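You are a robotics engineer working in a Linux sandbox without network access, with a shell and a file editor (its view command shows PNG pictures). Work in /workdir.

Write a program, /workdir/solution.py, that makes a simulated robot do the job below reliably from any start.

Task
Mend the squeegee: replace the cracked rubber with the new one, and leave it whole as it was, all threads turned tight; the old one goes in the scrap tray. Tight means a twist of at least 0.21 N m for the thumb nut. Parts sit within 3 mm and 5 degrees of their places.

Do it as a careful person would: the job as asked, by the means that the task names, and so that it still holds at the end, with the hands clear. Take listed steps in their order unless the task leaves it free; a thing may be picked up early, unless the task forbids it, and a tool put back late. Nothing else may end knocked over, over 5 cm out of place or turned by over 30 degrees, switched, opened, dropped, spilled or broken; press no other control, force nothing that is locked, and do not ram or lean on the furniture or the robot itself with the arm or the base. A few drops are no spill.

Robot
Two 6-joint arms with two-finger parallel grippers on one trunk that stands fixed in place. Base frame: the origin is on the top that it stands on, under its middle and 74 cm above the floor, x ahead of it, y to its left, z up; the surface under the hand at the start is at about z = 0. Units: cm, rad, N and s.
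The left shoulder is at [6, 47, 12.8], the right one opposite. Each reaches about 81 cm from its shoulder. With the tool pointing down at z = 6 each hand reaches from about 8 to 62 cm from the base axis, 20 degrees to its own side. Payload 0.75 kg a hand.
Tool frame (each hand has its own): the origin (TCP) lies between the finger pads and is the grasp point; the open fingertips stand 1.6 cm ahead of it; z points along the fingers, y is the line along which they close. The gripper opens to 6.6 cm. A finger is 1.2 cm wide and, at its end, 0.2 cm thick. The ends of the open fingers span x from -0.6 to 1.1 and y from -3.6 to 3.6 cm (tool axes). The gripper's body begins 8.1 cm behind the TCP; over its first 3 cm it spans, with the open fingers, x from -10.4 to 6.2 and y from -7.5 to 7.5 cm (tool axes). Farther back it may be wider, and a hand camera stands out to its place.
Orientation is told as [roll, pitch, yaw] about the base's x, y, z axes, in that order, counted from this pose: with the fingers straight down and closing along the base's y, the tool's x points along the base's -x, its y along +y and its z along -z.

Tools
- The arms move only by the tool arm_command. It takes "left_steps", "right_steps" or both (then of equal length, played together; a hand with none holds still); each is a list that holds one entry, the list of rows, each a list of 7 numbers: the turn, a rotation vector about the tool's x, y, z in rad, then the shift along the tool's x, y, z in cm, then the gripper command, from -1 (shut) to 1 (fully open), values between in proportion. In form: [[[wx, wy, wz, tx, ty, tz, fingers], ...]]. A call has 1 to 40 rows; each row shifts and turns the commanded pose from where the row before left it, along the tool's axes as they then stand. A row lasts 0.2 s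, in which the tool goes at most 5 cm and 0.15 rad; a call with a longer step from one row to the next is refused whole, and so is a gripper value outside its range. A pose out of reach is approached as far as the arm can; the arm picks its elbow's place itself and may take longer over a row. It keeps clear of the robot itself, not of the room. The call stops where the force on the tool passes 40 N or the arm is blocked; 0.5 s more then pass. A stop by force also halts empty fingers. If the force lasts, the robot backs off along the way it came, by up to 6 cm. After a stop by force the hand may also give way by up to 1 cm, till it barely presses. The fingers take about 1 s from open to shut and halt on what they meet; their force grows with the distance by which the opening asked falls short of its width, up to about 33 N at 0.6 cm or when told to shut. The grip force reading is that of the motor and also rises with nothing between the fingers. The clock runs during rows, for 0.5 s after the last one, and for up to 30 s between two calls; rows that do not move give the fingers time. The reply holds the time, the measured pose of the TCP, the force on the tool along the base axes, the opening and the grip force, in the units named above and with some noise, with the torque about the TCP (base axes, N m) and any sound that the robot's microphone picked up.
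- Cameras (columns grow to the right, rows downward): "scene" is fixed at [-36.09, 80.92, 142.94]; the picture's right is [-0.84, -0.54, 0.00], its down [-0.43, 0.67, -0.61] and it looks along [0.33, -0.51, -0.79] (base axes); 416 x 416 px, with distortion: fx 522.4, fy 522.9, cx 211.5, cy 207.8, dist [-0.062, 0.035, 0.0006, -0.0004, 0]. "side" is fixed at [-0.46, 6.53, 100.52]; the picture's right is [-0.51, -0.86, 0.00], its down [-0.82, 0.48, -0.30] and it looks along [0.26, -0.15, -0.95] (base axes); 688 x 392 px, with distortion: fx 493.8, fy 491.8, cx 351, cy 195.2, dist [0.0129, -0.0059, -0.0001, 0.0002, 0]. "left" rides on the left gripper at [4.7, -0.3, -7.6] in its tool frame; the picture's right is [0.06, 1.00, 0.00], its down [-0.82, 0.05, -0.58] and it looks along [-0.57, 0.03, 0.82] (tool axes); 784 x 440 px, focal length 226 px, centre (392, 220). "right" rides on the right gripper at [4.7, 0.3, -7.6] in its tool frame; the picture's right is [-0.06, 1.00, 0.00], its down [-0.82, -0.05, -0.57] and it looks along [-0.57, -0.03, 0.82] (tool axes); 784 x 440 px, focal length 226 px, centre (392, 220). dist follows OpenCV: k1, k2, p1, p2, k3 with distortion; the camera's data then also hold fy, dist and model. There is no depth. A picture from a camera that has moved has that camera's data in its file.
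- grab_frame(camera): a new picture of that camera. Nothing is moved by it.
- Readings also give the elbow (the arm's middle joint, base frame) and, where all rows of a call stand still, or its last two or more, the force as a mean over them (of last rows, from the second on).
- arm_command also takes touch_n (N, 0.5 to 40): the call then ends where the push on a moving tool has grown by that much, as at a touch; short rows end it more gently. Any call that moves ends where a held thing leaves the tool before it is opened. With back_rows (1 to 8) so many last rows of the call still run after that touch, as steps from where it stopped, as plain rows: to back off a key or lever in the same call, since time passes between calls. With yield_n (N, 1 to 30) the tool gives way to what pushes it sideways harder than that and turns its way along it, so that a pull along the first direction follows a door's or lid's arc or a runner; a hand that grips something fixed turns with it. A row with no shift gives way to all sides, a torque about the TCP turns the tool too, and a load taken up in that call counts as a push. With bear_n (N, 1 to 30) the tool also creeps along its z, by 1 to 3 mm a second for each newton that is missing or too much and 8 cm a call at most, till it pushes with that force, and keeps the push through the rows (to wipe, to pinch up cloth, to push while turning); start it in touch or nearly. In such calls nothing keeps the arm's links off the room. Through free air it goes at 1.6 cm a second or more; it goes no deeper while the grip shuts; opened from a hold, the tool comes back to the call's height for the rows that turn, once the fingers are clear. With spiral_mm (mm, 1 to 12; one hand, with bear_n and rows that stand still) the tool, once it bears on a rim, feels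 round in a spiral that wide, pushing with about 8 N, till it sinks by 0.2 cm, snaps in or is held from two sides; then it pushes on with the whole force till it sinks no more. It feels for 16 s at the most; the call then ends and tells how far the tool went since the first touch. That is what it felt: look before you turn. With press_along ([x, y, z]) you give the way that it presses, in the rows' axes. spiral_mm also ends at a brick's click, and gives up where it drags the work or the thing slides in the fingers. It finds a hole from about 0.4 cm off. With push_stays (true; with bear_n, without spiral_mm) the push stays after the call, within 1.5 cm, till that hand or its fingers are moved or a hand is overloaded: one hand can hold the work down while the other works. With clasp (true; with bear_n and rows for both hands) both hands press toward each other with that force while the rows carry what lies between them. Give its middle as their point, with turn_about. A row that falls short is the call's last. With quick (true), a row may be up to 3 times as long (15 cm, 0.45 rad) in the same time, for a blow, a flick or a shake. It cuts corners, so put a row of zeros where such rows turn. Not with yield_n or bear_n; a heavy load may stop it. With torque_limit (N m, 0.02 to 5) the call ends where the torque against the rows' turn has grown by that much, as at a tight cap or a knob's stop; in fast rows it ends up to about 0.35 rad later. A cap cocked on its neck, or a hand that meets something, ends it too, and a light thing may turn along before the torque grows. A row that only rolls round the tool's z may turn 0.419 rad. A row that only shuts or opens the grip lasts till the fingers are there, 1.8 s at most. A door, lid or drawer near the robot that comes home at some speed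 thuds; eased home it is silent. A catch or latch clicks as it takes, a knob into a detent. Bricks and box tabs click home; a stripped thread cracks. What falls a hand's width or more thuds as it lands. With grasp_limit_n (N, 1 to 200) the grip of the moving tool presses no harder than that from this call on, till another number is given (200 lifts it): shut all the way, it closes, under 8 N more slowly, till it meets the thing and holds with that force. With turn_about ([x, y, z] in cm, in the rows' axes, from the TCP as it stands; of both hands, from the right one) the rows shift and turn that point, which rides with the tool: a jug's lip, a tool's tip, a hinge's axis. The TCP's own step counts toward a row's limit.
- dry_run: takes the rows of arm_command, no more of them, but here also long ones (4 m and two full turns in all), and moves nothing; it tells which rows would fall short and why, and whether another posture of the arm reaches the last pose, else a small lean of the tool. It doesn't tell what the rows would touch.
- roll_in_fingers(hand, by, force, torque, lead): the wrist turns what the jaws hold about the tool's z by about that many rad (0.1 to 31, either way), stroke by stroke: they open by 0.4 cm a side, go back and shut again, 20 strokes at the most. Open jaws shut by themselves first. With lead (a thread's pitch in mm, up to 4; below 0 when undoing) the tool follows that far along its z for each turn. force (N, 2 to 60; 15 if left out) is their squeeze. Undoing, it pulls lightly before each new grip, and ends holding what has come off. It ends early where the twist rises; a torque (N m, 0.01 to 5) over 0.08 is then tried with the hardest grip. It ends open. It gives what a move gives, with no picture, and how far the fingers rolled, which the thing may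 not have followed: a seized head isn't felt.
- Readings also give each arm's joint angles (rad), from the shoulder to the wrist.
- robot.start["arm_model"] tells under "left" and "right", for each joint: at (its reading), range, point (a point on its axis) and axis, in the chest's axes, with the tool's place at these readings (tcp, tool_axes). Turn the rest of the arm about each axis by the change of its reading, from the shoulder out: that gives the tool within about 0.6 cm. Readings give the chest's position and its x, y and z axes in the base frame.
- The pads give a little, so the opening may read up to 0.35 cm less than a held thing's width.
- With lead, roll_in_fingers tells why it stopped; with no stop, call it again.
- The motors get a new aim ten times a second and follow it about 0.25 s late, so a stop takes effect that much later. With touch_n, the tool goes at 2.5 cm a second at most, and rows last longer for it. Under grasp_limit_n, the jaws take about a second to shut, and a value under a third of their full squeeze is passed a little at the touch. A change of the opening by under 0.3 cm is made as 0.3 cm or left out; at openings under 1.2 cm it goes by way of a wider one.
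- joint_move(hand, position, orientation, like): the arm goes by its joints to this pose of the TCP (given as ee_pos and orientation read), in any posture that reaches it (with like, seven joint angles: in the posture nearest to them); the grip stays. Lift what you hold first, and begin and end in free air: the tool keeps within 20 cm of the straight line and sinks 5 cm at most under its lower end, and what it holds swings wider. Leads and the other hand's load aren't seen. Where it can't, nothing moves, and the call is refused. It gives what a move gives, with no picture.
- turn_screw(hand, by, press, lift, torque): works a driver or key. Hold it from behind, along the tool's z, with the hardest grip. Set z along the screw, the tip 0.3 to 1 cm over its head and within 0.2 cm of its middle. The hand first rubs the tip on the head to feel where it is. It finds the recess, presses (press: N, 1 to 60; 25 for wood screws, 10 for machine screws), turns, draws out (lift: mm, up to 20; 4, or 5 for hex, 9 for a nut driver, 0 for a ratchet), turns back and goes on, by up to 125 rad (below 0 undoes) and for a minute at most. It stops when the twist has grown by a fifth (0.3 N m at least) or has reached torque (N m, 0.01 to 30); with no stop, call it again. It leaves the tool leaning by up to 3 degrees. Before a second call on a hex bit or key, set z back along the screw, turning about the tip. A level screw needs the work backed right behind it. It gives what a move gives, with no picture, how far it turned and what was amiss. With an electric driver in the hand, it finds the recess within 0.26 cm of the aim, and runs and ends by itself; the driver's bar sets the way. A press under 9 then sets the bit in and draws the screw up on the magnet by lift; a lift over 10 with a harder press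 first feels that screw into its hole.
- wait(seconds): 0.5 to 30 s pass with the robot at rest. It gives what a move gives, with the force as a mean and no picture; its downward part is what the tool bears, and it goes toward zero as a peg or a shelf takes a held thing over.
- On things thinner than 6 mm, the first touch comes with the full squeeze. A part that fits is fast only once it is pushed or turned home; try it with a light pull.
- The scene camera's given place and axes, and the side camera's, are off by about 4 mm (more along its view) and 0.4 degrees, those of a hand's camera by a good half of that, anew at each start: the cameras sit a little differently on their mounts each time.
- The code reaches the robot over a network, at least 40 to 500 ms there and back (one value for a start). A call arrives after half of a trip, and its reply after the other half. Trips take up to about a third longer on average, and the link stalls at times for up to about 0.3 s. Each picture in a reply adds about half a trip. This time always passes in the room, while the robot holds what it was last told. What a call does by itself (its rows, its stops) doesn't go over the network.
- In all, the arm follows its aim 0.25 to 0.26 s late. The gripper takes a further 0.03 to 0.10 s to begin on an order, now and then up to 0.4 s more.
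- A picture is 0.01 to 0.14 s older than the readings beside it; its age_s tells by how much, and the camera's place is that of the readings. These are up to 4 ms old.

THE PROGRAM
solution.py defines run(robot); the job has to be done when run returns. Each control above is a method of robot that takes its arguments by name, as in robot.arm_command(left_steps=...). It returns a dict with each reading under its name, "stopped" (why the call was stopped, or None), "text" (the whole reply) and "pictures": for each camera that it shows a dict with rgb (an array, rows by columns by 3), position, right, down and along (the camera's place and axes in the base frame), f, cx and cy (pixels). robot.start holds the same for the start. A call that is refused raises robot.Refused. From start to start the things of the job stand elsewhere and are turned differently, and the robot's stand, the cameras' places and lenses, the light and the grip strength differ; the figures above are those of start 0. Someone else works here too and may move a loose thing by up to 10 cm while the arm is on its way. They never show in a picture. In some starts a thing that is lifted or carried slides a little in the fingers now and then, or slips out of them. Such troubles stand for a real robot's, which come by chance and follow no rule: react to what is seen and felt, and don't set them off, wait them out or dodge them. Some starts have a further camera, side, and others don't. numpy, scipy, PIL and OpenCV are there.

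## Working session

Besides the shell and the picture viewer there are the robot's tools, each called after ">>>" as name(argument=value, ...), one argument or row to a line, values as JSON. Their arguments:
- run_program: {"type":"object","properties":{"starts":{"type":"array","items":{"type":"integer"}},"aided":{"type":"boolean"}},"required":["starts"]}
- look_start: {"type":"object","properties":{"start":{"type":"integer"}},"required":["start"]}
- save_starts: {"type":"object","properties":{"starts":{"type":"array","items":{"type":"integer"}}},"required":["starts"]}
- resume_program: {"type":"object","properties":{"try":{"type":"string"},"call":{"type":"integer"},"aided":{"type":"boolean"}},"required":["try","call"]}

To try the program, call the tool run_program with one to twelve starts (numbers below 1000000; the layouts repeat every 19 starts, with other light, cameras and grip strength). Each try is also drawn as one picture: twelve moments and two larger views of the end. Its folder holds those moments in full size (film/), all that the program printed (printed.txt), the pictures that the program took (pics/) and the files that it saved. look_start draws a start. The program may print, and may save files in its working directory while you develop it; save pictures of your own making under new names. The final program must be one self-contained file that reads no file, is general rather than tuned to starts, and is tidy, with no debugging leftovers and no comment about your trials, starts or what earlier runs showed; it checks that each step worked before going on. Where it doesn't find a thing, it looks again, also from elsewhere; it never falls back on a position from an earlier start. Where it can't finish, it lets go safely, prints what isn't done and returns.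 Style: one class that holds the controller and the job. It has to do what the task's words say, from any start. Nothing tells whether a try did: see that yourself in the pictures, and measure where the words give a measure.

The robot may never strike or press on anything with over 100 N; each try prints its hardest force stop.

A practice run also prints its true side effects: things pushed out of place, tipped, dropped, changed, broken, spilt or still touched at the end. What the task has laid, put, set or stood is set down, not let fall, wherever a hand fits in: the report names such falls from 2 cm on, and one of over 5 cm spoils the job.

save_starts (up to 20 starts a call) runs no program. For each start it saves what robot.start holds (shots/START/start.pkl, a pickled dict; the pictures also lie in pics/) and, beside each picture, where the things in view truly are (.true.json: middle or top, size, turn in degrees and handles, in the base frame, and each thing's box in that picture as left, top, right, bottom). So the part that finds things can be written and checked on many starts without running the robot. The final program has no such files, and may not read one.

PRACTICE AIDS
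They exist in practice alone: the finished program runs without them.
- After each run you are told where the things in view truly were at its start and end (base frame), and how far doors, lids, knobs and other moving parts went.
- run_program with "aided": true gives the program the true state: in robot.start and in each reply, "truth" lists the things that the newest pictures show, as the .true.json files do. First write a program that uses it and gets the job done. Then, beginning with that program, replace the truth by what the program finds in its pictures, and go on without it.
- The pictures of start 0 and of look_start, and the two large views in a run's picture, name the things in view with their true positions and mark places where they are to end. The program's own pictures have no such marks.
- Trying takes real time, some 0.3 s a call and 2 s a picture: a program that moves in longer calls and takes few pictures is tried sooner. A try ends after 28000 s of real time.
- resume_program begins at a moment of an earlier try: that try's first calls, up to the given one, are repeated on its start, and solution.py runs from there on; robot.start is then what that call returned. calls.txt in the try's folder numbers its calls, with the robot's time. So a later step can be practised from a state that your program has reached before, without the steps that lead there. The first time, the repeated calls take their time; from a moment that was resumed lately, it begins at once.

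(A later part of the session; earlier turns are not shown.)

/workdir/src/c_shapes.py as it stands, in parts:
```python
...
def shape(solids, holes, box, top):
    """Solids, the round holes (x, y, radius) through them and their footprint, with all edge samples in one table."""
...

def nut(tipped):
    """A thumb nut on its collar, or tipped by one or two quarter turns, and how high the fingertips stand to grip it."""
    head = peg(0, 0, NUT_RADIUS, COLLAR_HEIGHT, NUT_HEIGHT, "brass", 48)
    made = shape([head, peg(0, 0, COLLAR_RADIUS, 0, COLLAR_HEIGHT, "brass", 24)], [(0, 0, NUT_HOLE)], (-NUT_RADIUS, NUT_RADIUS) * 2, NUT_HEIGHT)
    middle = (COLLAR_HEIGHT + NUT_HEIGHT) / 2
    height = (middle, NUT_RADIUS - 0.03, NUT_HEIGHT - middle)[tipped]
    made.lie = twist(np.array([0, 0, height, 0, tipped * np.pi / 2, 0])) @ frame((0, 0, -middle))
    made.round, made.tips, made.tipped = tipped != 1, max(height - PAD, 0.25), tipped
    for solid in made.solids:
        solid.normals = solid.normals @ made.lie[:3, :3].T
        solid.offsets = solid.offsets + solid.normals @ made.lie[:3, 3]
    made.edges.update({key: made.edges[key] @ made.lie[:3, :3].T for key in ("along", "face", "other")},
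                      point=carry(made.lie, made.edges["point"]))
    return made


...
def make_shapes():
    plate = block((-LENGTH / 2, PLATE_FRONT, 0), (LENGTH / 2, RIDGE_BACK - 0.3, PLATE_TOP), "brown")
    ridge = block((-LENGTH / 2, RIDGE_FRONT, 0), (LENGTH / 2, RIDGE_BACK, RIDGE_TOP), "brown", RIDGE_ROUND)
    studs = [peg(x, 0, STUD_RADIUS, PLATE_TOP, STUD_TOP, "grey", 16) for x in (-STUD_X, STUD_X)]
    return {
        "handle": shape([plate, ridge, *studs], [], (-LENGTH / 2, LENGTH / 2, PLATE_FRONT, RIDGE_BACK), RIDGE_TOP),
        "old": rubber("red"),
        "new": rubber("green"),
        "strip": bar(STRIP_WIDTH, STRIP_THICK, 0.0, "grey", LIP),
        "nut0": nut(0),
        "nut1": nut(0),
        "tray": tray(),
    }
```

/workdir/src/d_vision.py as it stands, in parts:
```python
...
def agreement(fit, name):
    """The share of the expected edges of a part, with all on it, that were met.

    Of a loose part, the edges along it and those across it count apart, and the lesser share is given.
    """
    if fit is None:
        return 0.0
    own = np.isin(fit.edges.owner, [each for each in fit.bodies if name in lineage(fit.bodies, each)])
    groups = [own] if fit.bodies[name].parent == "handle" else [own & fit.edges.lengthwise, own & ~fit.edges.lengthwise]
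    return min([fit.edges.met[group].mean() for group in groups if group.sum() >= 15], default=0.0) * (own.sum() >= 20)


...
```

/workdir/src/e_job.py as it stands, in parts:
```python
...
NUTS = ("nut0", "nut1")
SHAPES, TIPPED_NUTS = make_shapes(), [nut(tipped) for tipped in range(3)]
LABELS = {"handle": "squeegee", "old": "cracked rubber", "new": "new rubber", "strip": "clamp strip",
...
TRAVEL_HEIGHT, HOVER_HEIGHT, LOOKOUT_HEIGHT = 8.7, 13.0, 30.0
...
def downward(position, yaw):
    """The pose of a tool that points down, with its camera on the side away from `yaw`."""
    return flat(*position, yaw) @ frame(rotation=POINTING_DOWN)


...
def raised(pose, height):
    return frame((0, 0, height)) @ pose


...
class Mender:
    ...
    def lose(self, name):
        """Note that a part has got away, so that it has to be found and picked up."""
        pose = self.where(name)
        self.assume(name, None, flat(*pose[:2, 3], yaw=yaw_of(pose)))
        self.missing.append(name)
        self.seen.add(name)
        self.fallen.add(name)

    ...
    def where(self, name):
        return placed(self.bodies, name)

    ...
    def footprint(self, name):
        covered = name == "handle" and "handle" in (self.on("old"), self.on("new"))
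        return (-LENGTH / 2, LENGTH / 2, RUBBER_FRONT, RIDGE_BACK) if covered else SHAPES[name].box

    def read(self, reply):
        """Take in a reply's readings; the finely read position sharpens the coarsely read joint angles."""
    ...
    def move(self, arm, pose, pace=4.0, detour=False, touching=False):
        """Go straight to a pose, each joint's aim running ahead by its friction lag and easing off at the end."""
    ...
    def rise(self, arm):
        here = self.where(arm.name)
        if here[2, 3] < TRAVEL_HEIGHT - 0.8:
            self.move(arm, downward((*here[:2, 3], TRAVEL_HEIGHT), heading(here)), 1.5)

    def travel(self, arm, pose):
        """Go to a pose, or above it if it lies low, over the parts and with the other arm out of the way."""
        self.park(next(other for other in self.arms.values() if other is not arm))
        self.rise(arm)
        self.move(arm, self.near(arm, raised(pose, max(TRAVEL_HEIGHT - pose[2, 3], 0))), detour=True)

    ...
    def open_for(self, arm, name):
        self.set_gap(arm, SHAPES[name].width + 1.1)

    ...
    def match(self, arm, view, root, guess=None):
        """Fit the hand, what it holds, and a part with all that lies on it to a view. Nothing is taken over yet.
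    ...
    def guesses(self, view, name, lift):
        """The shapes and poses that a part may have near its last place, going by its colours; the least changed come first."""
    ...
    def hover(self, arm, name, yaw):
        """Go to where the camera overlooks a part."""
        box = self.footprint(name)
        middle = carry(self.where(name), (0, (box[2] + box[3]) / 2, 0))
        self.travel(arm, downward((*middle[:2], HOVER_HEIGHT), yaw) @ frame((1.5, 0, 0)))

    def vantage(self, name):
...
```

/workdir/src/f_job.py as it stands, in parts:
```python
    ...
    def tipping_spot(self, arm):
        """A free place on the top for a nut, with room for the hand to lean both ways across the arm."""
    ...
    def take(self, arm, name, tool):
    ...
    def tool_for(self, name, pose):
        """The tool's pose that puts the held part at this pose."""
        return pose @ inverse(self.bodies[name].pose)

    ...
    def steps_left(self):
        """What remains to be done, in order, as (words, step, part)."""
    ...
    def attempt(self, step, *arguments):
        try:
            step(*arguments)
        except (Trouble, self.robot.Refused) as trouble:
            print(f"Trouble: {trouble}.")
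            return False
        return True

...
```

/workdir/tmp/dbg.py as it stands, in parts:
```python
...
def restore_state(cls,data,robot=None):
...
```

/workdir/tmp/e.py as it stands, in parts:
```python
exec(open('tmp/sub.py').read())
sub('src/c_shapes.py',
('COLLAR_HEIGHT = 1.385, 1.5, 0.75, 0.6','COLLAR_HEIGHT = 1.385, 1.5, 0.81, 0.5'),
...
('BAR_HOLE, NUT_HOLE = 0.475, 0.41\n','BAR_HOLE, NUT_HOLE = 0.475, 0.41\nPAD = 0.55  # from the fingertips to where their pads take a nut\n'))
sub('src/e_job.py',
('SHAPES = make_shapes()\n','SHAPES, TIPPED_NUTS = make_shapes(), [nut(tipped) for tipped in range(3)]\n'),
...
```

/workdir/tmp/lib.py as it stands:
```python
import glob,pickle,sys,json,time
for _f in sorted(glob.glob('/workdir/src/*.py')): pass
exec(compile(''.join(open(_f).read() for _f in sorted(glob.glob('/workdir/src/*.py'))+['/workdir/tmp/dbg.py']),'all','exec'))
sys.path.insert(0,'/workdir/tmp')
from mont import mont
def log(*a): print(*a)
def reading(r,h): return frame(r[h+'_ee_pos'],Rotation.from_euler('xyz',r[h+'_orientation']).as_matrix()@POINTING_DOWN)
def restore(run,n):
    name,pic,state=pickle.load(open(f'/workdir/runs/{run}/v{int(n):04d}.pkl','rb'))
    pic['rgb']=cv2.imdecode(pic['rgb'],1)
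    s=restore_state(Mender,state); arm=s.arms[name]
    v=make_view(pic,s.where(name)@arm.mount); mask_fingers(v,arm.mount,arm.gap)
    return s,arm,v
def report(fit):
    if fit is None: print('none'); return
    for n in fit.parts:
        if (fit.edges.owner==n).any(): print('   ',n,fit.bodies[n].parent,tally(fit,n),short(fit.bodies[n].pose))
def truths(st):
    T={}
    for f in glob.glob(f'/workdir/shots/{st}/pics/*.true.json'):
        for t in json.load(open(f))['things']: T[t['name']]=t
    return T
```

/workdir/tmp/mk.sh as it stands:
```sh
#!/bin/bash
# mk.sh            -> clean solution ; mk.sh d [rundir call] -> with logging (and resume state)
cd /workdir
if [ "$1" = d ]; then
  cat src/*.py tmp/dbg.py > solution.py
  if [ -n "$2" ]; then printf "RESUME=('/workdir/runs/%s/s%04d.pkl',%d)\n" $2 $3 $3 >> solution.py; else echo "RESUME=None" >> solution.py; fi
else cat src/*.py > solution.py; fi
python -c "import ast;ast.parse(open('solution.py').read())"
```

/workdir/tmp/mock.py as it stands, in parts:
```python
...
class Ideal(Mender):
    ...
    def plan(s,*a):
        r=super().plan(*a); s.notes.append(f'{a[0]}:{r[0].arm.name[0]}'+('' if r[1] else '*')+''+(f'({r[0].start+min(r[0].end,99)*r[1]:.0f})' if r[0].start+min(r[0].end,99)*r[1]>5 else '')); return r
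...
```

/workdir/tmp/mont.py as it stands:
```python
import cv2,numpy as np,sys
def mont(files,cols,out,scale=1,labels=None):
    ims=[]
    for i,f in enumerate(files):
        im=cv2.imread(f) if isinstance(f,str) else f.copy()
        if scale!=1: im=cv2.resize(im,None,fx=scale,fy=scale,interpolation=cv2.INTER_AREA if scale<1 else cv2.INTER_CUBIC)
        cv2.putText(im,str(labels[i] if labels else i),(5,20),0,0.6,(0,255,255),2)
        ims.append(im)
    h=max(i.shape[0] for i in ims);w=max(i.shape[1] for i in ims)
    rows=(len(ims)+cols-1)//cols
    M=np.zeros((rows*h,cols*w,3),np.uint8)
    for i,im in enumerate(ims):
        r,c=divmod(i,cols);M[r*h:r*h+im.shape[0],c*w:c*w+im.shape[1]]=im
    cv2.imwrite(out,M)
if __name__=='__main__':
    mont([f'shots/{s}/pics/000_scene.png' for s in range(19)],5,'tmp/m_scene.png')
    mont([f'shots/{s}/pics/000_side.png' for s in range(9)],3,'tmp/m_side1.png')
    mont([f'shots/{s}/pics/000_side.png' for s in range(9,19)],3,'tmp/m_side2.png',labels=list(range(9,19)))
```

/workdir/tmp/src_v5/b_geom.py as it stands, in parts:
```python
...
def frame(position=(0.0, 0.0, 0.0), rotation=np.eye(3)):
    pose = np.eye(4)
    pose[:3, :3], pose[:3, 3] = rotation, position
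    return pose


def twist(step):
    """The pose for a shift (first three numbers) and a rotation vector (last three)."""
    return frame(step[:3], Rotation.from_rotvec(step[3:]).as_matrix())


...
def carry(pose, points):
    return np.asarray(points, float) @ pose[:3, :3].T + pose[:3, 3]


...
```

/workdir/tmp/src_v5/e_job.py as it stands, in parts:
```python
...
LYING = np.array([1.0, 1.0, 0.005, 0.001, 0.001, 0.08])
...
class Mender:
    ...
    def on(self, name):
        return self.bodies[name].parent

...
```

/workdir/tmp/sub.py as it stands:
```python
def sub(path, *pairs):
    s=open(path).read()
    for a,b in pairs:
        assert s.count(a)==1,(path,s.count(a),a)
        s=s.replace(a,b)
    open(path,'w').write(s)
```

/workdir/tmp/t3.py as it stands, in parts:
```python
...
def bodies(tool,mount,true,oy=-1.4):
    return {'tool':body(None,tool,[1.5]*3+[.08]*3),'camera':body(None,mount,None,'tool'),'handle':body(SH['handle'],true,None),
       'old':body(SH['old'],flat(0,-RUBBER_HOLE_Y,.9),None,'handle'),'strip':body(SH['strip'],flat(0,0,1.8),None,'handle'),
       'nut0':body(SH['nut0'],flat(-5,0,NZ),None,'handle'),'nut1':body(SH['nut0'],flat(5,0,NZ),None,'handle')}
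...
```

View /workdir/tmp/m1.png

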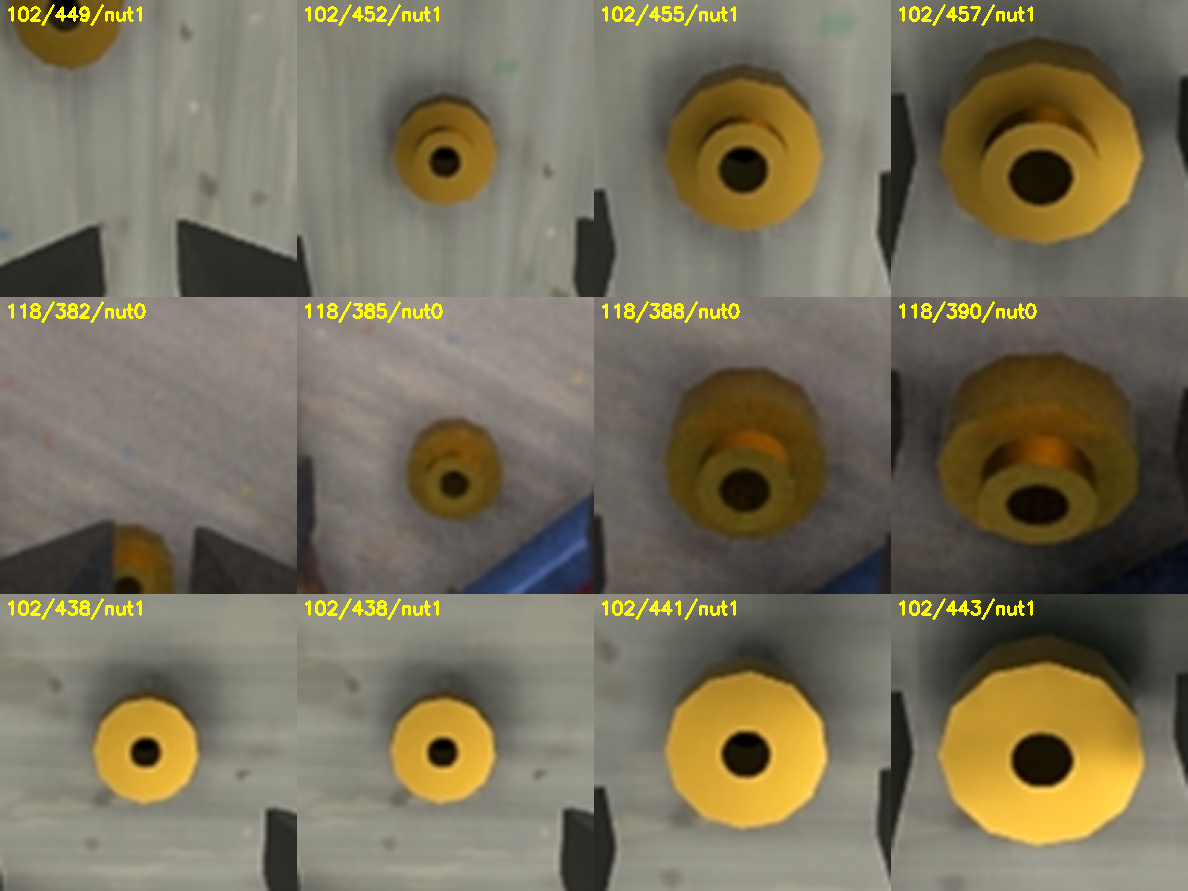

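```bash
cd /workdir; cat > tmp/cls2.py <<'E'
exec(open('/workdir/tmp/lib.py').read())
import re
from multiprocessing import Pool
def one(a):
    run,nut,n,tilt=a
    s,arm,v=restore(run,n)
    if s.on(nut) is not None: return ''
    t=time.time(); best={}
    for form,p in s.guesses(v,nut,0.0):
        f=s.match(arm,v,nut,(form,p,LYING))
        if f is None: continue
        e=f.edges; own=e.owner==nut
        r=(agreement(f,nut),e.met[own&e.hole].mean() if (own&e.hole).any() else -1)
        best[form.tipped]=max(best.get(form.tipped,(0,0)),r)
    return f'{run[9:]} {n} z{s.where(arm.name)[2,3]:.0f} true {tilt} '+' '.join(f'{k}:{best[k][0]:.2f}/{best[k][1]:.2f}' for k in sorted(best))
jobs=[]
for run in sys.argv[1:]:
    L=open(f'/workdir/runs/{run}/log.txt').read()
    for m in re.finditer(r'== approach \w+ (nut\d) ',L):
        G=re.findall(r'#(\d+) grab \w+\n((?:      TRUE.*\n)*)',L[m.end():])[1:2]
        for n,body in G:
            jobs.append((run,m.group(1),n,[l.split()[-3] for l in body.split('\n') if 'thumb' in l]))
for r in Pool(2).map(one,jobs):
    if r: print(r)
E
nproc; OMP_NUM_THREADS=1 python tmp/cls2.py $(cd runs; ls -d 026*)
```

```text
2
100 330 z6 true ['0', '0'] 0:1.00/1.00 1:0.50/-1.00 2:0.61/0.25
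100 449 z6 true ['0', '0'] 0:1.00/1.00 1:0.54/0.35 2:0.64/0.00
100 456 z13 true ['0', '0'] 0:0.96/1.00 1:0.65/0.67 2:0.76/1.00
100 459 z6 true ['0', '0'] 0:1.00/1.00 1:0.53/0.00 2:0.61/0.25
101 304 z6 true ['0', '0'] 0:0.99/1.00 1:0.71/-1.00 2:0.58/0.30
101 416 z6 true ['0', '0'] 0:0.97/1.00 1:0.47/0.00 2:0.38/0.35
102 331 z6 true ['0', '0'] 0:1.00/1.00 1:0.71/-1.00 2:0.60/0.30
102 441 z6 true ['0', '0'] 0:1.00/1.00 1:0.54/-1.00 2:0.53/0.30
102 455 z6 true ['0', '180'] 0:0.81/0.25 1:0.50/-1.00 2:0.87/1.00
102 477 z6 true [] 0:0.79/0.20 1:0.62/0.50 2:0.88/1.00
105 425 z6 true ['0', '0'] 0:1.00/1.00 1:0.50/-1.00 2:0.59/0.25
105 558 z6 true ['0', '0'] 0:1.00/1.00 1:0.46/-1.00 2:0.38/0.30
106 305 z6 true ['0', '0'] 0:1.00/1.00 1:0.58/-1.00 2:0.61/0.25
106 415 z6 true ['0', '0'] 0:1.00/1.00 1:0.50/0.00 2:0.62/0.30
107 389 z6 true ['0', '0'] 0:1.00/1.00 1:0.50/0.00 2:0.61/0.25
107 503 z6 true ['0', '0'] 0:0.96/1.00 1:0.55/0.00 2:0.57/0.25
108 323 z6 true ['0', '0'] 0:1.00/1.00 1:0.69/-1.00 2:0.59/0.30
108 433 z6 true ['0', '0'] 0:1.00/1.00 1:0.54/-1.00 2:0.59/0.30
109 396 z6 true ['0', '0'] 0:1.00/1.00 1:0.50/-1.00 2:0.58/0.30
109 510 z6 true ['0', '0'] 0:1.00/1.00 1:0.67/-1.00 2:0.59/0.25
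110 330 z6 true ['0', '0'] 0:1.00/1.00 1:0.71/-1.00 2:0.61/0.35
110 448 z6 true ['0', '0'] 0:1.00/1.00 1:0.54/-1.00 2:0.57/0.25
111 431 z6 true ['0', '0'] 0:1.00/1.00 1:0.50/-1.00 2:0.62/0.30
111 540 z6 true ['0', '0'] 0:1.00/1.00 1:0.50/-1.00 2:0.61/0.25
116 423 z6 true ['0', '0'] 0:1.00/1.00 1:0.50/-1.00 2:0.61/0.30
116 532 z6 true ['0', '0'] 0:1.00/1.00 1:0.50/-1.00 2:0.53/0.35
118 374 z6 true ['0', '0'] 0:1.00/1.00 1:0.64/-1.00 2:0.58/0.20
118 388 z6 true ['180', '0'] 0:0.65/0.05 1:0.40/0.30 2:0.92/1.00
118 411 z6 true ['180', '0'] 0:0.80/0.20 1:0.58/-1.00 2:0.85/1.00
118 428 z6 true [] 0:0.77/0.20 1:0.58/-1.00 2:0.89/1.00
118 450 z6 true ['180', '0'] 0:0.74/0.15 1:0.56/0.00 2:0.89/1.00
118 604 z6 true ['180', '0'] 0:1.00/1.00 1:0.53/0.00 2:0.62/0.30
```

```bash
cd /workdir; python - <<'E'
exec(open('tmp/sub.py').read())
sub('src/d_vision.py',
('''    Of a loose part, the edges along it and those across it count apart, and the lesser share is given.
''','''    Of a loose part, the edges along it and those across it count apart, and the least share is given.
    So does the hole of a nut on the top, which tells the way up.
'''),
('''    groups = [own] if fit.bodies[name].parent == "handle" else [own & fit.edges.lengthwise, own & ~fit.edges.lengthwise]
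''','''    body = fit.bodies[name]
    groups = [own] if body.parent == "handle" else [own & fit.edges.lengthwise, own & ~fit.edges.lengthwise]
    groups += [own & fit.edges.hole] * (body.parent is None and body.shape.round)
'''))
sub('src/c_shapes.py',('def nut(tipped):','def thumb_nut(tipped):'),('"nut0": nut(0)','"nut0": thumb_nut(0)'),('"nut1": nut(0)','"nut1": thumb_nut(0)'))
sub('src/e_job.py',('[nut(tipped) for','[thumb_nut(tipped) for'),
('''        """Go to where the camera overlooks a part."""
        box = self.footprint(name)
        middle = carry(self.where(name), (0, (box[2] + box[3]) / 2, 0))
        self.travel(arm, downward((*middle[:2], HOVER_HEIGHT), yaw) @ frame((1.5, 0, 0)))
''','''        """Go to where the camera overlooks a part; a nut is seen from nearer and more aslant."""
        box = self.footprint(name)
        middle = carry(self.where(name), (0, (box[2] + box[3]) / 2, 0))
        height, back = (TRAVEL_HEIGHT, 5.0) if name in NUTS else (HOVER_HEIGHT, 1.5)
        self.travel(arm, downward((*middle[:2], height), yaw) @ frame((back, 0, 0)))
'''))
E
cat > tmp/drop.py <<'E'

class Dropper(Debug):
    def run(s):
        rng=np.random.default_rng(SEED)
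        nut=NUT
        for trial in range(TRIALS):
            log('=== TRIAL',trial)
            try:
                way,_=s.plan(nut,[])
                s.take(way.arm,nut,way.tool); arm=way.arm
                spot=s.tipping_spot(arm)
                s.travel(arm,s.tool_for(nut,raised(spot,7)))
                lean=rng.uniform(-.8,.7)
                s.move(arm,s.tool_for(nut,raised(spot,rng.uniform(2.5,6)))@twist(np.array([0,0,0,0,lean,0])))
                s.open_for(arm,nut); s.lose(nut); s.rise(arm)
            except Trouble as t:
                log('!! harness',t); s.attempt(s.recover)
            for _ in range(8):
                steps=[x for x in s.steps_left() if x[0] in ('find','turn over','pick up')]
                if not steps: break
                if not s.attempt(*steps[0][1:]): s.attempt(s.recover)
            log('=== END',trial,[(t['name'],t.get('tilt')) for t in s.robot.truth or [] if 'thumb' in t['name']])
def run(robot):
    restore_state(Dropper,open(RESUME[0],'rb').read(),Spy(robot,RESUME[1])).run()
E
OMP_NUM_THREADS=1 timeout 550 python tmp/mock.py 2>&1 | tail -22
```

```text
The squeegee is mended.
7 t 863 calls 393 nut0:r nut1:r strip:r old:l(14) new:r(14) strip:r nut0:r nut0:r nut1:r nut1:r  0 LEAF 7.1 right [28.0, -38.0, 1.0]
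The squeegee is mended.
10 t 1107 calls 581 nut0:r nut1:r[-0.9,1.0] strip:r old:r* old:l new:r strip:r nut0:r nut0:r nut1:r nut1:r[-1.1,1.1] ('post', np.float64(-1.5), [15.0, -28.0]) 120 LEAF 6.0 left [40.0, 23.0, 8.0]
The squeegee is mended.
8 t 835 calls 392 nut0:r nut1:r strip:r old:l new:l strip:r nut0:r nut0:r nut1:r nut1:r  0 LEAF 2.7 left [42.0, 5.0, 1.0]
The squeegee is mended.
11 t 866 calls 393 nut0:l nut1:l strip:l old:l new:r new:r strip:l nut0:l nut0:l nut1:l nut1:l  0 LEAF 2.6 left [34.0, 21.0, 8.0]
The squeegee is mended.
12 t 867 calls 406 nut0:r nut1:r strip:r old:r* old:l new:r(19) strip:r nut0:r nut0:r nut1:r nut1:r  0 LEAF 5.0 right [40.0, -31.0, 3.0]
The squeegee is mended.
15 t 862 calls 406 nut0:l nut1:l strip:l old:l new:r* new:l strip:l nut0:l nut0:l nut1:l nut1:l ('joint', [0.98, 0.83, 0.28, 0.0, 2.04, 0.98]) 1 LEAF 3.1 left [35.0, 20.0, -0.0]
The squeegee is mended.
13 t 839 calls 393 nut0:r nut1:r strip:r old:r(6) old:r(6) new:r strip:r nut0:r nut0:r nut1:r nut1:r  0 LEAF 4.6 right [38.0, -6.0, 3.0]
The squeegee is mended.
16 t 894 calls 400 nut0:l nut1:r strip:r old:l new:r strip:r nut0:l nut0:l nut1:r nut1:r  0 LEAF 1.4 right [51.0, -16.0, 9.0]
The squeegee is mended.
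14 t 846 calls 393 nut0:l nut1:l strip:l old:l(5) new:r new:r(5) strip:l nut0:l nut0:l nut1:l nut1:l  0 LEAF 7.9 left [34.0, 28.0, 8.0]
The squeegee is mended.
17 t 836 calls 392 nut0:r nut1:r strip:r old:l new:r strip:r nut0:r nut0:r nut1:r nut1:r  0 LEAF 2.8 right [26.0, -20.0, -0.0]
The squeegee is mended.
18 t 865 calls 406 nut0:r nut1:r strip:r old:r* old:l new:r strip:r nut0:r nut0:r nut1:r nut1:r  0 LEAF 2.8 right [34.0, -35.0, 13.0]
```

```bash
cd /workdir; grep -E "^== (deliver|screw_down)" runs/026_start100/log.txt runs/026_start101/log.txt | grep "deliver nut"; tmp/mk.sh d 026_start102 447
```

```text
runs/026_start100/log.txt:== deliver nut0 @324
runs/026_start100/log.txt:== deliver nut1 @443
runs/026_start100/log.txt:== deliver nut1 @450
runs/026_start100/log.txt:== deliver nut1 @453
runs/026_start101/log.txt:== deliver nut0 @298
runs/026_start101/log.txt:== deliver nut1 @410
```

>>> resume_program(
  try="026_start102",
  call=447,
  aided=true,
)

```text
start 102: the program ran to its end; ended at 1096 s after 240 calls; force stops 0; side effects: none; picture: runs/029_start102/film.png
truly, at the start (base frame, cm): squeegee handle middle [14.8, -4.0, 2.2], turned -101.0 degrees; new rubber middle [16.3, -24.1, 0.5], turned -29.0 degrees; clamp strip middle [11.7, -3.4, 2.2], turned -101.0 degrees; thumb nut middle [12.6, 1.5, 3.3], turned -101.0 degrees; thumb nut middle [10.7, -8.3, 3.3], turned -101.0 degrees; cracked rubber middle [10.3, -3.1, 1.4], turned -101.0 degrees; scrap top [22.1, 22.0, 0.4], turned -76.0 degrees; squeegee leaflet middle [49.3, -7.2, 13.3], turned -89.0 degrees; scrap tray middle [22.1, 22.0, 1.3], turned -76.0 degrees
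truly, at the end (base frame, cm): squeegee handle middle [15.0, -4.6, 2.2], turned -104.0 degrees; new rubber middle [10.6, -3.6, 1.3], turned -104.0 degrees; clamp strip middle [11.8, -3.8, 2.2], turned -104.0 degrees; thumb nut middle [13.1, 1.0, 3.3], turned -106.0 degrees; thumb nut middle [10.7, -8.7, 3.3], turned 61.0 degrees; cracked rubber middle [21.9, 22.0, 0.9], turned -76.0 degrees; scrap top [22.1, 22.0, 0.4], turned -76.0 degrees; scrap tray middle [22.1, 22.0, 1.3], turned -76.0 degrees
Trouble: the second thumb nut has been moved.
The squeegee is mended.
```

```bash
cd /workdir; ls runs | tail -3; grep -nE "^!!|^== |fit nut1|TRUE thumb" runs/029_start102/log.txt | head -120 | cut -c1-170
```

```text
027_start5
028_start5
029_start102
5:== find nut1 @450
8:== sight right nut1 @451
13:      TRUE thumb nut [13.1, 1.3, 3.3] -98.0 0 [2.6, 4.1]
14:      TRUE thumb nut [25.6, -21.7, 0.8] 34.0 180 [0.0, 1.5]
17:   fit nut1  {'nut1': '0/0+0/44'} tool [ 0.  0.  0.  0. -0.  0.]
18:   fit nut1 guess0 {'nut1': '0/0+41/42'} tool [ 0.02 -0.02 -0.05  0.   -0.   -0.  ]
19:   fit nut1 guess2 {'nut1': '0/0+45/45'} tool [ 0.04 -0.01 -0.02  0.   -0.    0.  ]
22:== take_off nut1 @452
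23:== plan nut1 .. @452
25:== approach right nut1 1.6233381351423097 .. @452
29:== sight right nut1 @454
34:      TRUE thumb nut [13.1, 1.3, 3.3] -98.0 0 [2.6, 4.1]
35:      TRUE thumb nut [25.6, -21.7, 0.8] 34.0 180 [0.0, 1.5]
38:   fit nut1  {'nut1': '0/0+65/78'} tool [-0.03 -0.03 -0.15  0.   -0.   -0.  ]
39:   fit nut1 guess0 {'nut1': '0/0+65/78'} tool [-0.   -0.04 -0.16  0.   -0.    0.  ]
40:   fit nut1 guess2 {'nut1': '0/0+89/102'} tool [ 0.04  0.   -0.   -0.   -0.    0.  ]
43:!! TROUBLE in approach the second thumb nut has been moved
44:== recover @455
45:== turn_over nut1 @455
46:== take_off nut1 @455
47:== plan nut1 .. @455
49:== approach right nut1 2.6569429612729043 .. @455
53:== sight right nut1 @457
58:      TRUE thumb nut [13.1, 1.3, 3.3] -98.0 0 [2.6, 4.1]
59:      TRUE thumb nut [25.6, -21.7, 0.8] 34.0 180 [0.0, 1.5]
62:   fit nut1  {'nut1': '0/0+88/102'} tool [ 0.02 -0.03  0.04  0.    0.   -0.  ]
63:   fit nut1 guess2 {'nut1': '0/0+88/102'} tool [ 0.07  0.    0.03 -0.    0.    0.  ]
64:   fit nut1 guess0 {'nut1': '0/0+64/78'} tool [ 0.06 -0.01 -0.13  0.   -0.    0.  ]
75:      TRUE thumb nut [13.1, 1.3, 3.3] -98.0 0 [2.6, 4.1]
76:      TRUE thumb nut [25.6, -21.7, 0.8] 34.0 180 [0.0, 1.5]
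79:   fit nut1  {'nut1': '0/0+85/100'} tool [-0.02 -0.02  0.    0.   -0.   -0.  ]
87:      TRUE thumb nut [13.1, 1.3, 3.3] -98.0 0 [2.6, 4.1]
88:      TRUE thumb nut [25.6, -21.7, 0.8] 34.0 180 [0.0, 1.5]
91:   fit nut1  {'nut1': '0/0+84/98'} tool [-0.02  0.02  0.03 -0.   -0.    0.  ]
100:      TRUE thumb nut [13.1, 1.3, 3.3] -98.0 0 [2.6, 4.1]
101:      TRUE thumb nut [25.7, -21.7, 6.2] 36.0 180 [5.5, 7.0]
106:== tipping_spot right @466
110:== set_down right nut1 .. @468
119:      TRUE thumb nut [13.1, 1.3, 3.3] -98.0 0 [2.6, 4.1]
120:      TRUE thumb nut [29.8, -38.3, 7.6] -7.0 179 [6.9, 8.4]
137:      TRUE thumb nut [13.1, 1.3, 3.3] -98.0 0 [2.6, 4.1]
138:      TRUE thumb nut [29.8, -38.5, 0.8] -7.0 180 [0.0, 1.5]
141:   fit nut1  {'nut1': '0/0+91/104'} tool [ 0.    0.   -0.02  0.   -0.    0.  ]
143:== approach right nut1 1.9314936169830057 .. @477
147:== sight right nut1 @479
152:      TRUE thumb nut [13.1, 1.3, 3.3] -98.0 0 [2.6, 4.1]
153:      TRUE thumb nut [29.8, -38.5, 0.8] -7.0 180 [0.0, 1.5]
156:   fit nut1  {'nut1': '0/0+88/102'} tool [ 0.02 -0.    0.01  0.    0.    0.  ]
157:   fit nut1 guess2 {'nut1': '0/0+88/102'} tool [0.05 0.03 0.   0.   0.   0.  ]
158:   fit nut1 guess0 {'nut1': '0/0+64/78'} tool [ 0.06 -0.02 -0.15  0.   -0.    0.  ]
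169:      TRUE thumb nut [13.1, 1.3, 3.3] -98.0 0 [2.6, 4.1]
170:      TRUE thumb nut [29.8, -38.5, 0.8] -7.0 180 [0.0, 1.5]
173:   fit nut1  {'nut1': '0/0+89/101'} tool [-0.01 -0.07 -0.05  0.    0.   -0.  ]
181:      TRUE thumb nut [13.1, 1.3, 3.3] -98.0 0 [2.6, 4.1]
182:      TRUE thumb nut [29.8, -38.5, 0.8] -7.0 180 [0.0, 1.5]
185:   fit nut1  {'nut1': '0/0+82/96'} tool [ 0.01  0.   -0.01 -0.    0.   -0.  ]
194:      TRUE thumb nut [13.1, 1.3, 3.3] -98.0 0 [2.6, 4.1]
195:      TRUE thumb nut [29.8, -38.4, 6.1] -1.0 179 [5.3, 6.8]
200:== set_down right nut1 .. @488
209:      TRUE thumb nut [13.1, 1.3, 3.3] -98.0 0 [2.6, 4.1]
210:      TRUE thumb nut [29.7, -38.6, 7.8] 21.0 90 [6.0, 9.6]
227:      TRUE thumb nut [13.1, 1.3, 3.3] -98.0 0 [2.6, 4.1]
228:      TRUE thumb nut [29.8, -38.8, 1.3] 21.0 90 [-0.5, 3.1]
231:   fit nut1  {'nut1': '0/0+88/93'} tool [ 0.01 -0.05 -0.1   0.    0.   -0.  ]
233:== approach right nut1 1.9257031902059603 .. @497
237:== sight right nut1 @499
242:      TRUE thumb nut [13.1, 1.3, 3.3] -98.0 0 [2.6, 4.1]
243:      TRUE thumb nut [29.8, -38.8, 1.3] 21.0 90 [-0.5, 3.1]
246:   fit nut1  {'nut1': '0/0+93/93'} tool [ 0.02 -0.01 -0.04  0.    0.    0.  ]
247:   fit nut1 guess1 {'nut1': '0/0+93/93'} tool [ 0.01 -0.   -0.04  0.    0.    0.  ]
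248:   fit nut1 guess1 {'nut1': '0/0+64/80'} tool [ 0.   -0.   -0.03  0.   -0.    0.  ]
249:   fit nut1 guess0 {'nut1': '0/0+52/78'} tool [-0.    0.01  0.03 -0.    0.   -0.  ]
260:      TRUE thumb nut [13.1, 1.3, 3.3] -98.0 0 [2.6, 4.1]
261:      TRUE thumb nut [29.8, -38.8, 1.3] 21.0 90 [-0.5, 3.1]
264:   fit nut1  {'nut1': '0/0+23/40'} tool [ 0.03 -0.02 -0.05  0.    0.    0.  ]
272:      TRUE thumb nut [13.1, 1.3, 3.3] -98.0 0 [2.6, 4.1]
273:      TRUE thumb nut [29.8, -38.8, 1.3] 21.0 90 [-0.5, 3.1]
276:   fit nut1  {'nut1': '0/0+46/56'} tool [ 0.03  0.01 -0.03  0.   -0.    0.  ]
285:      TRUE thumb nut [13.1, 1.3, 3.3] -98.0 0 [2.6, 4.1]
286:      TRUE thumb nut [30.0, -38.7, 6.6] 21.0 90 [4.8, 8.4]
291:== set_down right nut1 .. @508
300:      TRUE thumb nut [13.1, 1.3, 3.3] -98.0 0 [2.6, 4.1]
301:      TRUE thumb nut [29.6, -38.3, 7.5] 43.0 1 [6.7, 8.3]
318:      TRUE thumb nut [13.1, 1.3, 3.3] -98.0 0 [2.6, 4.1]
319:      TRUE thumb nut [29.6, -38.3, 0.8] 43.0 0 [0.0, 1.5]
322:   fit nut1  {'nut1': '0/0+80/80'} tool [ 0.    0.02  0.08 -0.    0.   -0.  ]
326:== sight right nut1 @518
331:      TRUE thumb nut [13.1, 1.3, 3.3] -98.0 0 [2.6, 4.1]
332:      TRUE thumb nut [29.6, -38.3, 0.8] 43.0 0 [0.0, 1.5]
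335:   fit nut1  {'nut1': '0/0+78/78'} tool [-0.    0.01  0.03 -0.    0.   -0.  ]
336:   fit nut1 guess0 {'nut1': '0/0+78/78'} tool [ 0.02  0.02  0.03 -0.    0.   -0.  ]
339:== deliver nut1 @519
340:== plan nut1 .. @519
342:== approach right nut1 1.9109615816723604 .. @519
346:== sight right nut1 @521
351:      TRUE thumb nut [13.1, 1.3, 3.3] -98.0 0 [2.6, 4.1]
352:      TRUE thumb nut [29.6, -38.3, 0.8] 43.0 0 [0.0, 1.5]
355:   fit nut1  {'nut1': '0/0+78/78'} tool [ 0.01  0.    0.03 -0.    0.   -0.  ]
356:   fit nut1 guess0 {'nut1': '0/0+78/78'} tool [ 0.02  0.01  0.03 -0.    0.   -0.  ]
367:      TRUE thumb nut [13.1, 1.3, 3.3] -98.0 0 [2.6, 4.1]
368:      TRUE thumb nut [29.6, -38.3, 0.8] 43.0 0 [0.0, 1.5]
371:   fit nut1  {'nut1': '0/0+78/78'} tool [-0.01  0.01  0.03 -0.   -0.    0.  ]
379:      TRUE thumb nut [13.1, 1.3, 3.3] -98.0 0 [2.6, 4.1]
380:      TRUE thumb nut [29.6, -38.3, 0.8] 43.0 0 [0.0, 1.5]
383:   fit nut1  {'nut1': '0/0+74/74'} tool [ 0.01 -0.    0.01 -0.   -0.    0.  ]
392:      TRUE thumb nut [13.1, 1.3, 3.3] -98.0 0 [2.6, 4.1]
393:      TRUE thumb nut [29.6, -38.3, 6.0] 43.0 1 [5.2, 6.7]
398:== slip_on right nut1 @530
399:== peek right nut1 handle .. @530
404:      TRUE thumb nut [13.1, 1.3, 3.3] -98.0 0 [2.6, 4.1]
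405:      TRUE thumb nut [29.6, -38.3, 6.0] 43.0 0 [5.2, 6.7]
416:      TRUE thumb nut [13.1, 1.3, 3.3] -98.0 0 [2.6, 4.1]
417:      TRUE thumb nut [13.2, -8.1, 7.0] 131.0 1 [6.2, 7.8]
422:== sight right handle @534
427:      TRUE thumb nut [13.1, 1.3, 3.3] -98.0 0 [2.6, 4.1]
428:      TRUE thumb nut [13.2, -8.1, 7.0] 131.0 1 [6.2, 7.8]
450:      TRUE thumb nut [13.1, 1.3, 3.3] -98.0 0 [2.6, 4.1]
451:      TRUE thumb nut [11.1, -8.4, 5.9] 130.0 1 [5.1, 6.7]
472:      TRUE thumb nut [13.1, 1.3, 3.3] -98.0 0 [2.6, 4.1]
473:      TRUE thumb nut [10.9, -8.4, 5.4] 130.0 0 [4.7, 6.2]
```

```bash
cd /workdir; tmp/mk.sh d 026_start101 298; cat tmp/drop.py >> solution.py; echo "SEED,NUT,TRIALS=1,'nut0',9" >> solution.py
```

```text
(no output)
```

>>> resume_program(
  try="026_start101",
  call=298,
  aided=true,
)

```text
start 101: the program ran to its end; ended at 1410 s after 598 calls; force stops 0; side effects: none; picture: runs/030_start101/film.png
truly, at the start (base frame, cm): squeegee handle middle [20.6, -2.9, 2.2], turned -62.0 degrees; new rubber middle [16.8, -23.1, 0.5], turned 30.0 degrees; clamp strip middle [17.7, -4.4, 2.2], turned -62.0 degrees; thumb nut middle [15.4, 0.0, 3.3], turned -62.0 degrees; thumb nut middle [20.1, -8.8, 3.3], turned -62.0 degrees; cracked rubber middle [16.5, -5.0, 1.4], turned -62.0 degrees; scrap top [16.0, 24.3, 0.4], turned -81.0 degrees; squeegee leaflet middle [50.5, 8.6, 13.3], turned -83.0 degrees; scrap tray middle [16.0, 24.3, 1.3], turned -81.0 degrees
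truly, at the end (base frame, cm): squeegee handle middle [20.9, -1.8, 2.2], turned -60.0 degrees; new rubber middle [17.0, -4.1, 1.4], turned -60.0 degrees; clamp strip middle [18.2, -3.4, 2.2], turned -60.0 degrees; thumb nut middle [31.2, -39.6, 0.8], turned -93.0 degrees; thumb nut middle [29.0, -14.4, 0.8], turned -2.0 degrees; cracked rubber middle [16.0, 24.5, 0.9], turned -81.0 degrees; scrap top [16.0, 24.3, 0.4], turned -81.0 degrees; scrap tray middle [16.0, 24.3, 1.3], turned -81.0 degrees
Trouble: the first thumb nut has been moved.
Trouble: the first thumb nut has been moved.
```

```bash
cd /workdir; cat > tmp/droplog.py <<'E'
import sys,re
L=open(f'/workdir/runs/{sys.argv[1]}/log.txt').read().split('\n')
last=None; tilts=[]
for l in L:
    if l.startswith('#') and 'grab' in l: tilts=[]
    if 'TRUE thumb' in l: tilts.append(l.split()[-3])
    if re.match(r'^(===|!!|== (find|turn_over|take_off|lose))',l): print(l[:110])
    m=re.match(r'^       (nut\d~*) None',l)
    if m and (m.group(1),tuple(tilts))!=last: last=(m.group(1),tuple(tilts)); print('      seen',*last)
E
python tmp/droplog.py 030_start101
```

```text
=== TRIAL 0
      seen nut0 ('0', '0')
== lose nut0 @315
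== find nut0 @316
== take_off nut0 @318
=== END 0 [('thumb nut', 0), ('thumb nut', 0)]
=== TRIAL 1
== lose nut0 @357
== find nut0 @357
      seen nut0~~ ('180', '0')
== turn_over nut0 @359
== take_off nut0 @359
      seen nut0~ ('90', '0')
      seen nut0 ('0', '0')
=== END 1 [('thumb nut', 0), ('thumb nut', 0)]
=== TRIAL 2
== lose nut0 @442
== find nut0 @443
      seen nut0~ ('90', '0')
== turn_over nut0 @445
== take_off nut0 @445
      seen nut0 ('0', '0')
=== END 2 [('thumb nut', 0), ('thumb nut', 0)]
=== TRIAL 3
== lose nut0 @505
== find nut0 @506
      seen nut0~~ ('180', '0')
== turn_over nut0 @508
== take_off nut0 @508
      seen nut0~ ('90', '0')
      seen nut0 ('0', '0')
=== END 3 [('thumb nut', 0), ('thumb nut', 0)]
=== TRIAL 4
== lose nut0 @589
== find nut0 @590
== take_off nut0 @592
=== END 4 [('thumb nut', 0), ('thumb nut', 0)]
=== TRIAL 5
== lose nut0 @632
== find nut0 @633
      seen nut0 ('180', '0')
== take_off nut0 @635
      seen nut0~~ ('180', '0')
!! TROUBLE in approach the first thumb nut has been moved
== turn_over nut0 @638
== take_off nut0 @638
      seen nut0~ ('90', '0')
      seen nut0 ('0', '0')
=== END 5 [('thumb nut', 0), ('thumb nut', 0)]
=== TRIAL 6
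== lose nut0 @719
== find nut0 @720
      seen nut0 ()
== take_off nut0 @722
      seen nut0~~ ()
!! TROUBLE in approach the first thumb nut has been moved
== turn_over nut0 @725
== take_off nut0 @725
      seen nut0~~ ('180', '0')
      seen nut0~ ('90', '0')
      seen nut0 ('0', '0')
=== END 6 [('thumb nut', 0), ('thumb nut', 0)]
=== TRIAL 7
== lose nut0 @807
== find nut0 @808
      seen nut0~ ('90', '0')
== turn_over nut0 @810
== take_off nut0 @810
      seen nut0 ('0', '0')
=== END 7 [('thumb nut', 0), ('thumb nut', 0)]
=== TRIAL 8
== lose nut0 @871
== find nut0 @872
== take_off nut0 @874
=== END 8 [('thumb nut', 0), ('thumb nut', 0)]
```

```bash
cd /workdir; mkdir -p tmp/src_v6; cp src/*.py tmp/src_v6/; tmp/mk.sh d; df -h /workdir | tail -1
```

```text
/dev/vda        252G  6.8G   75G   9% /
```

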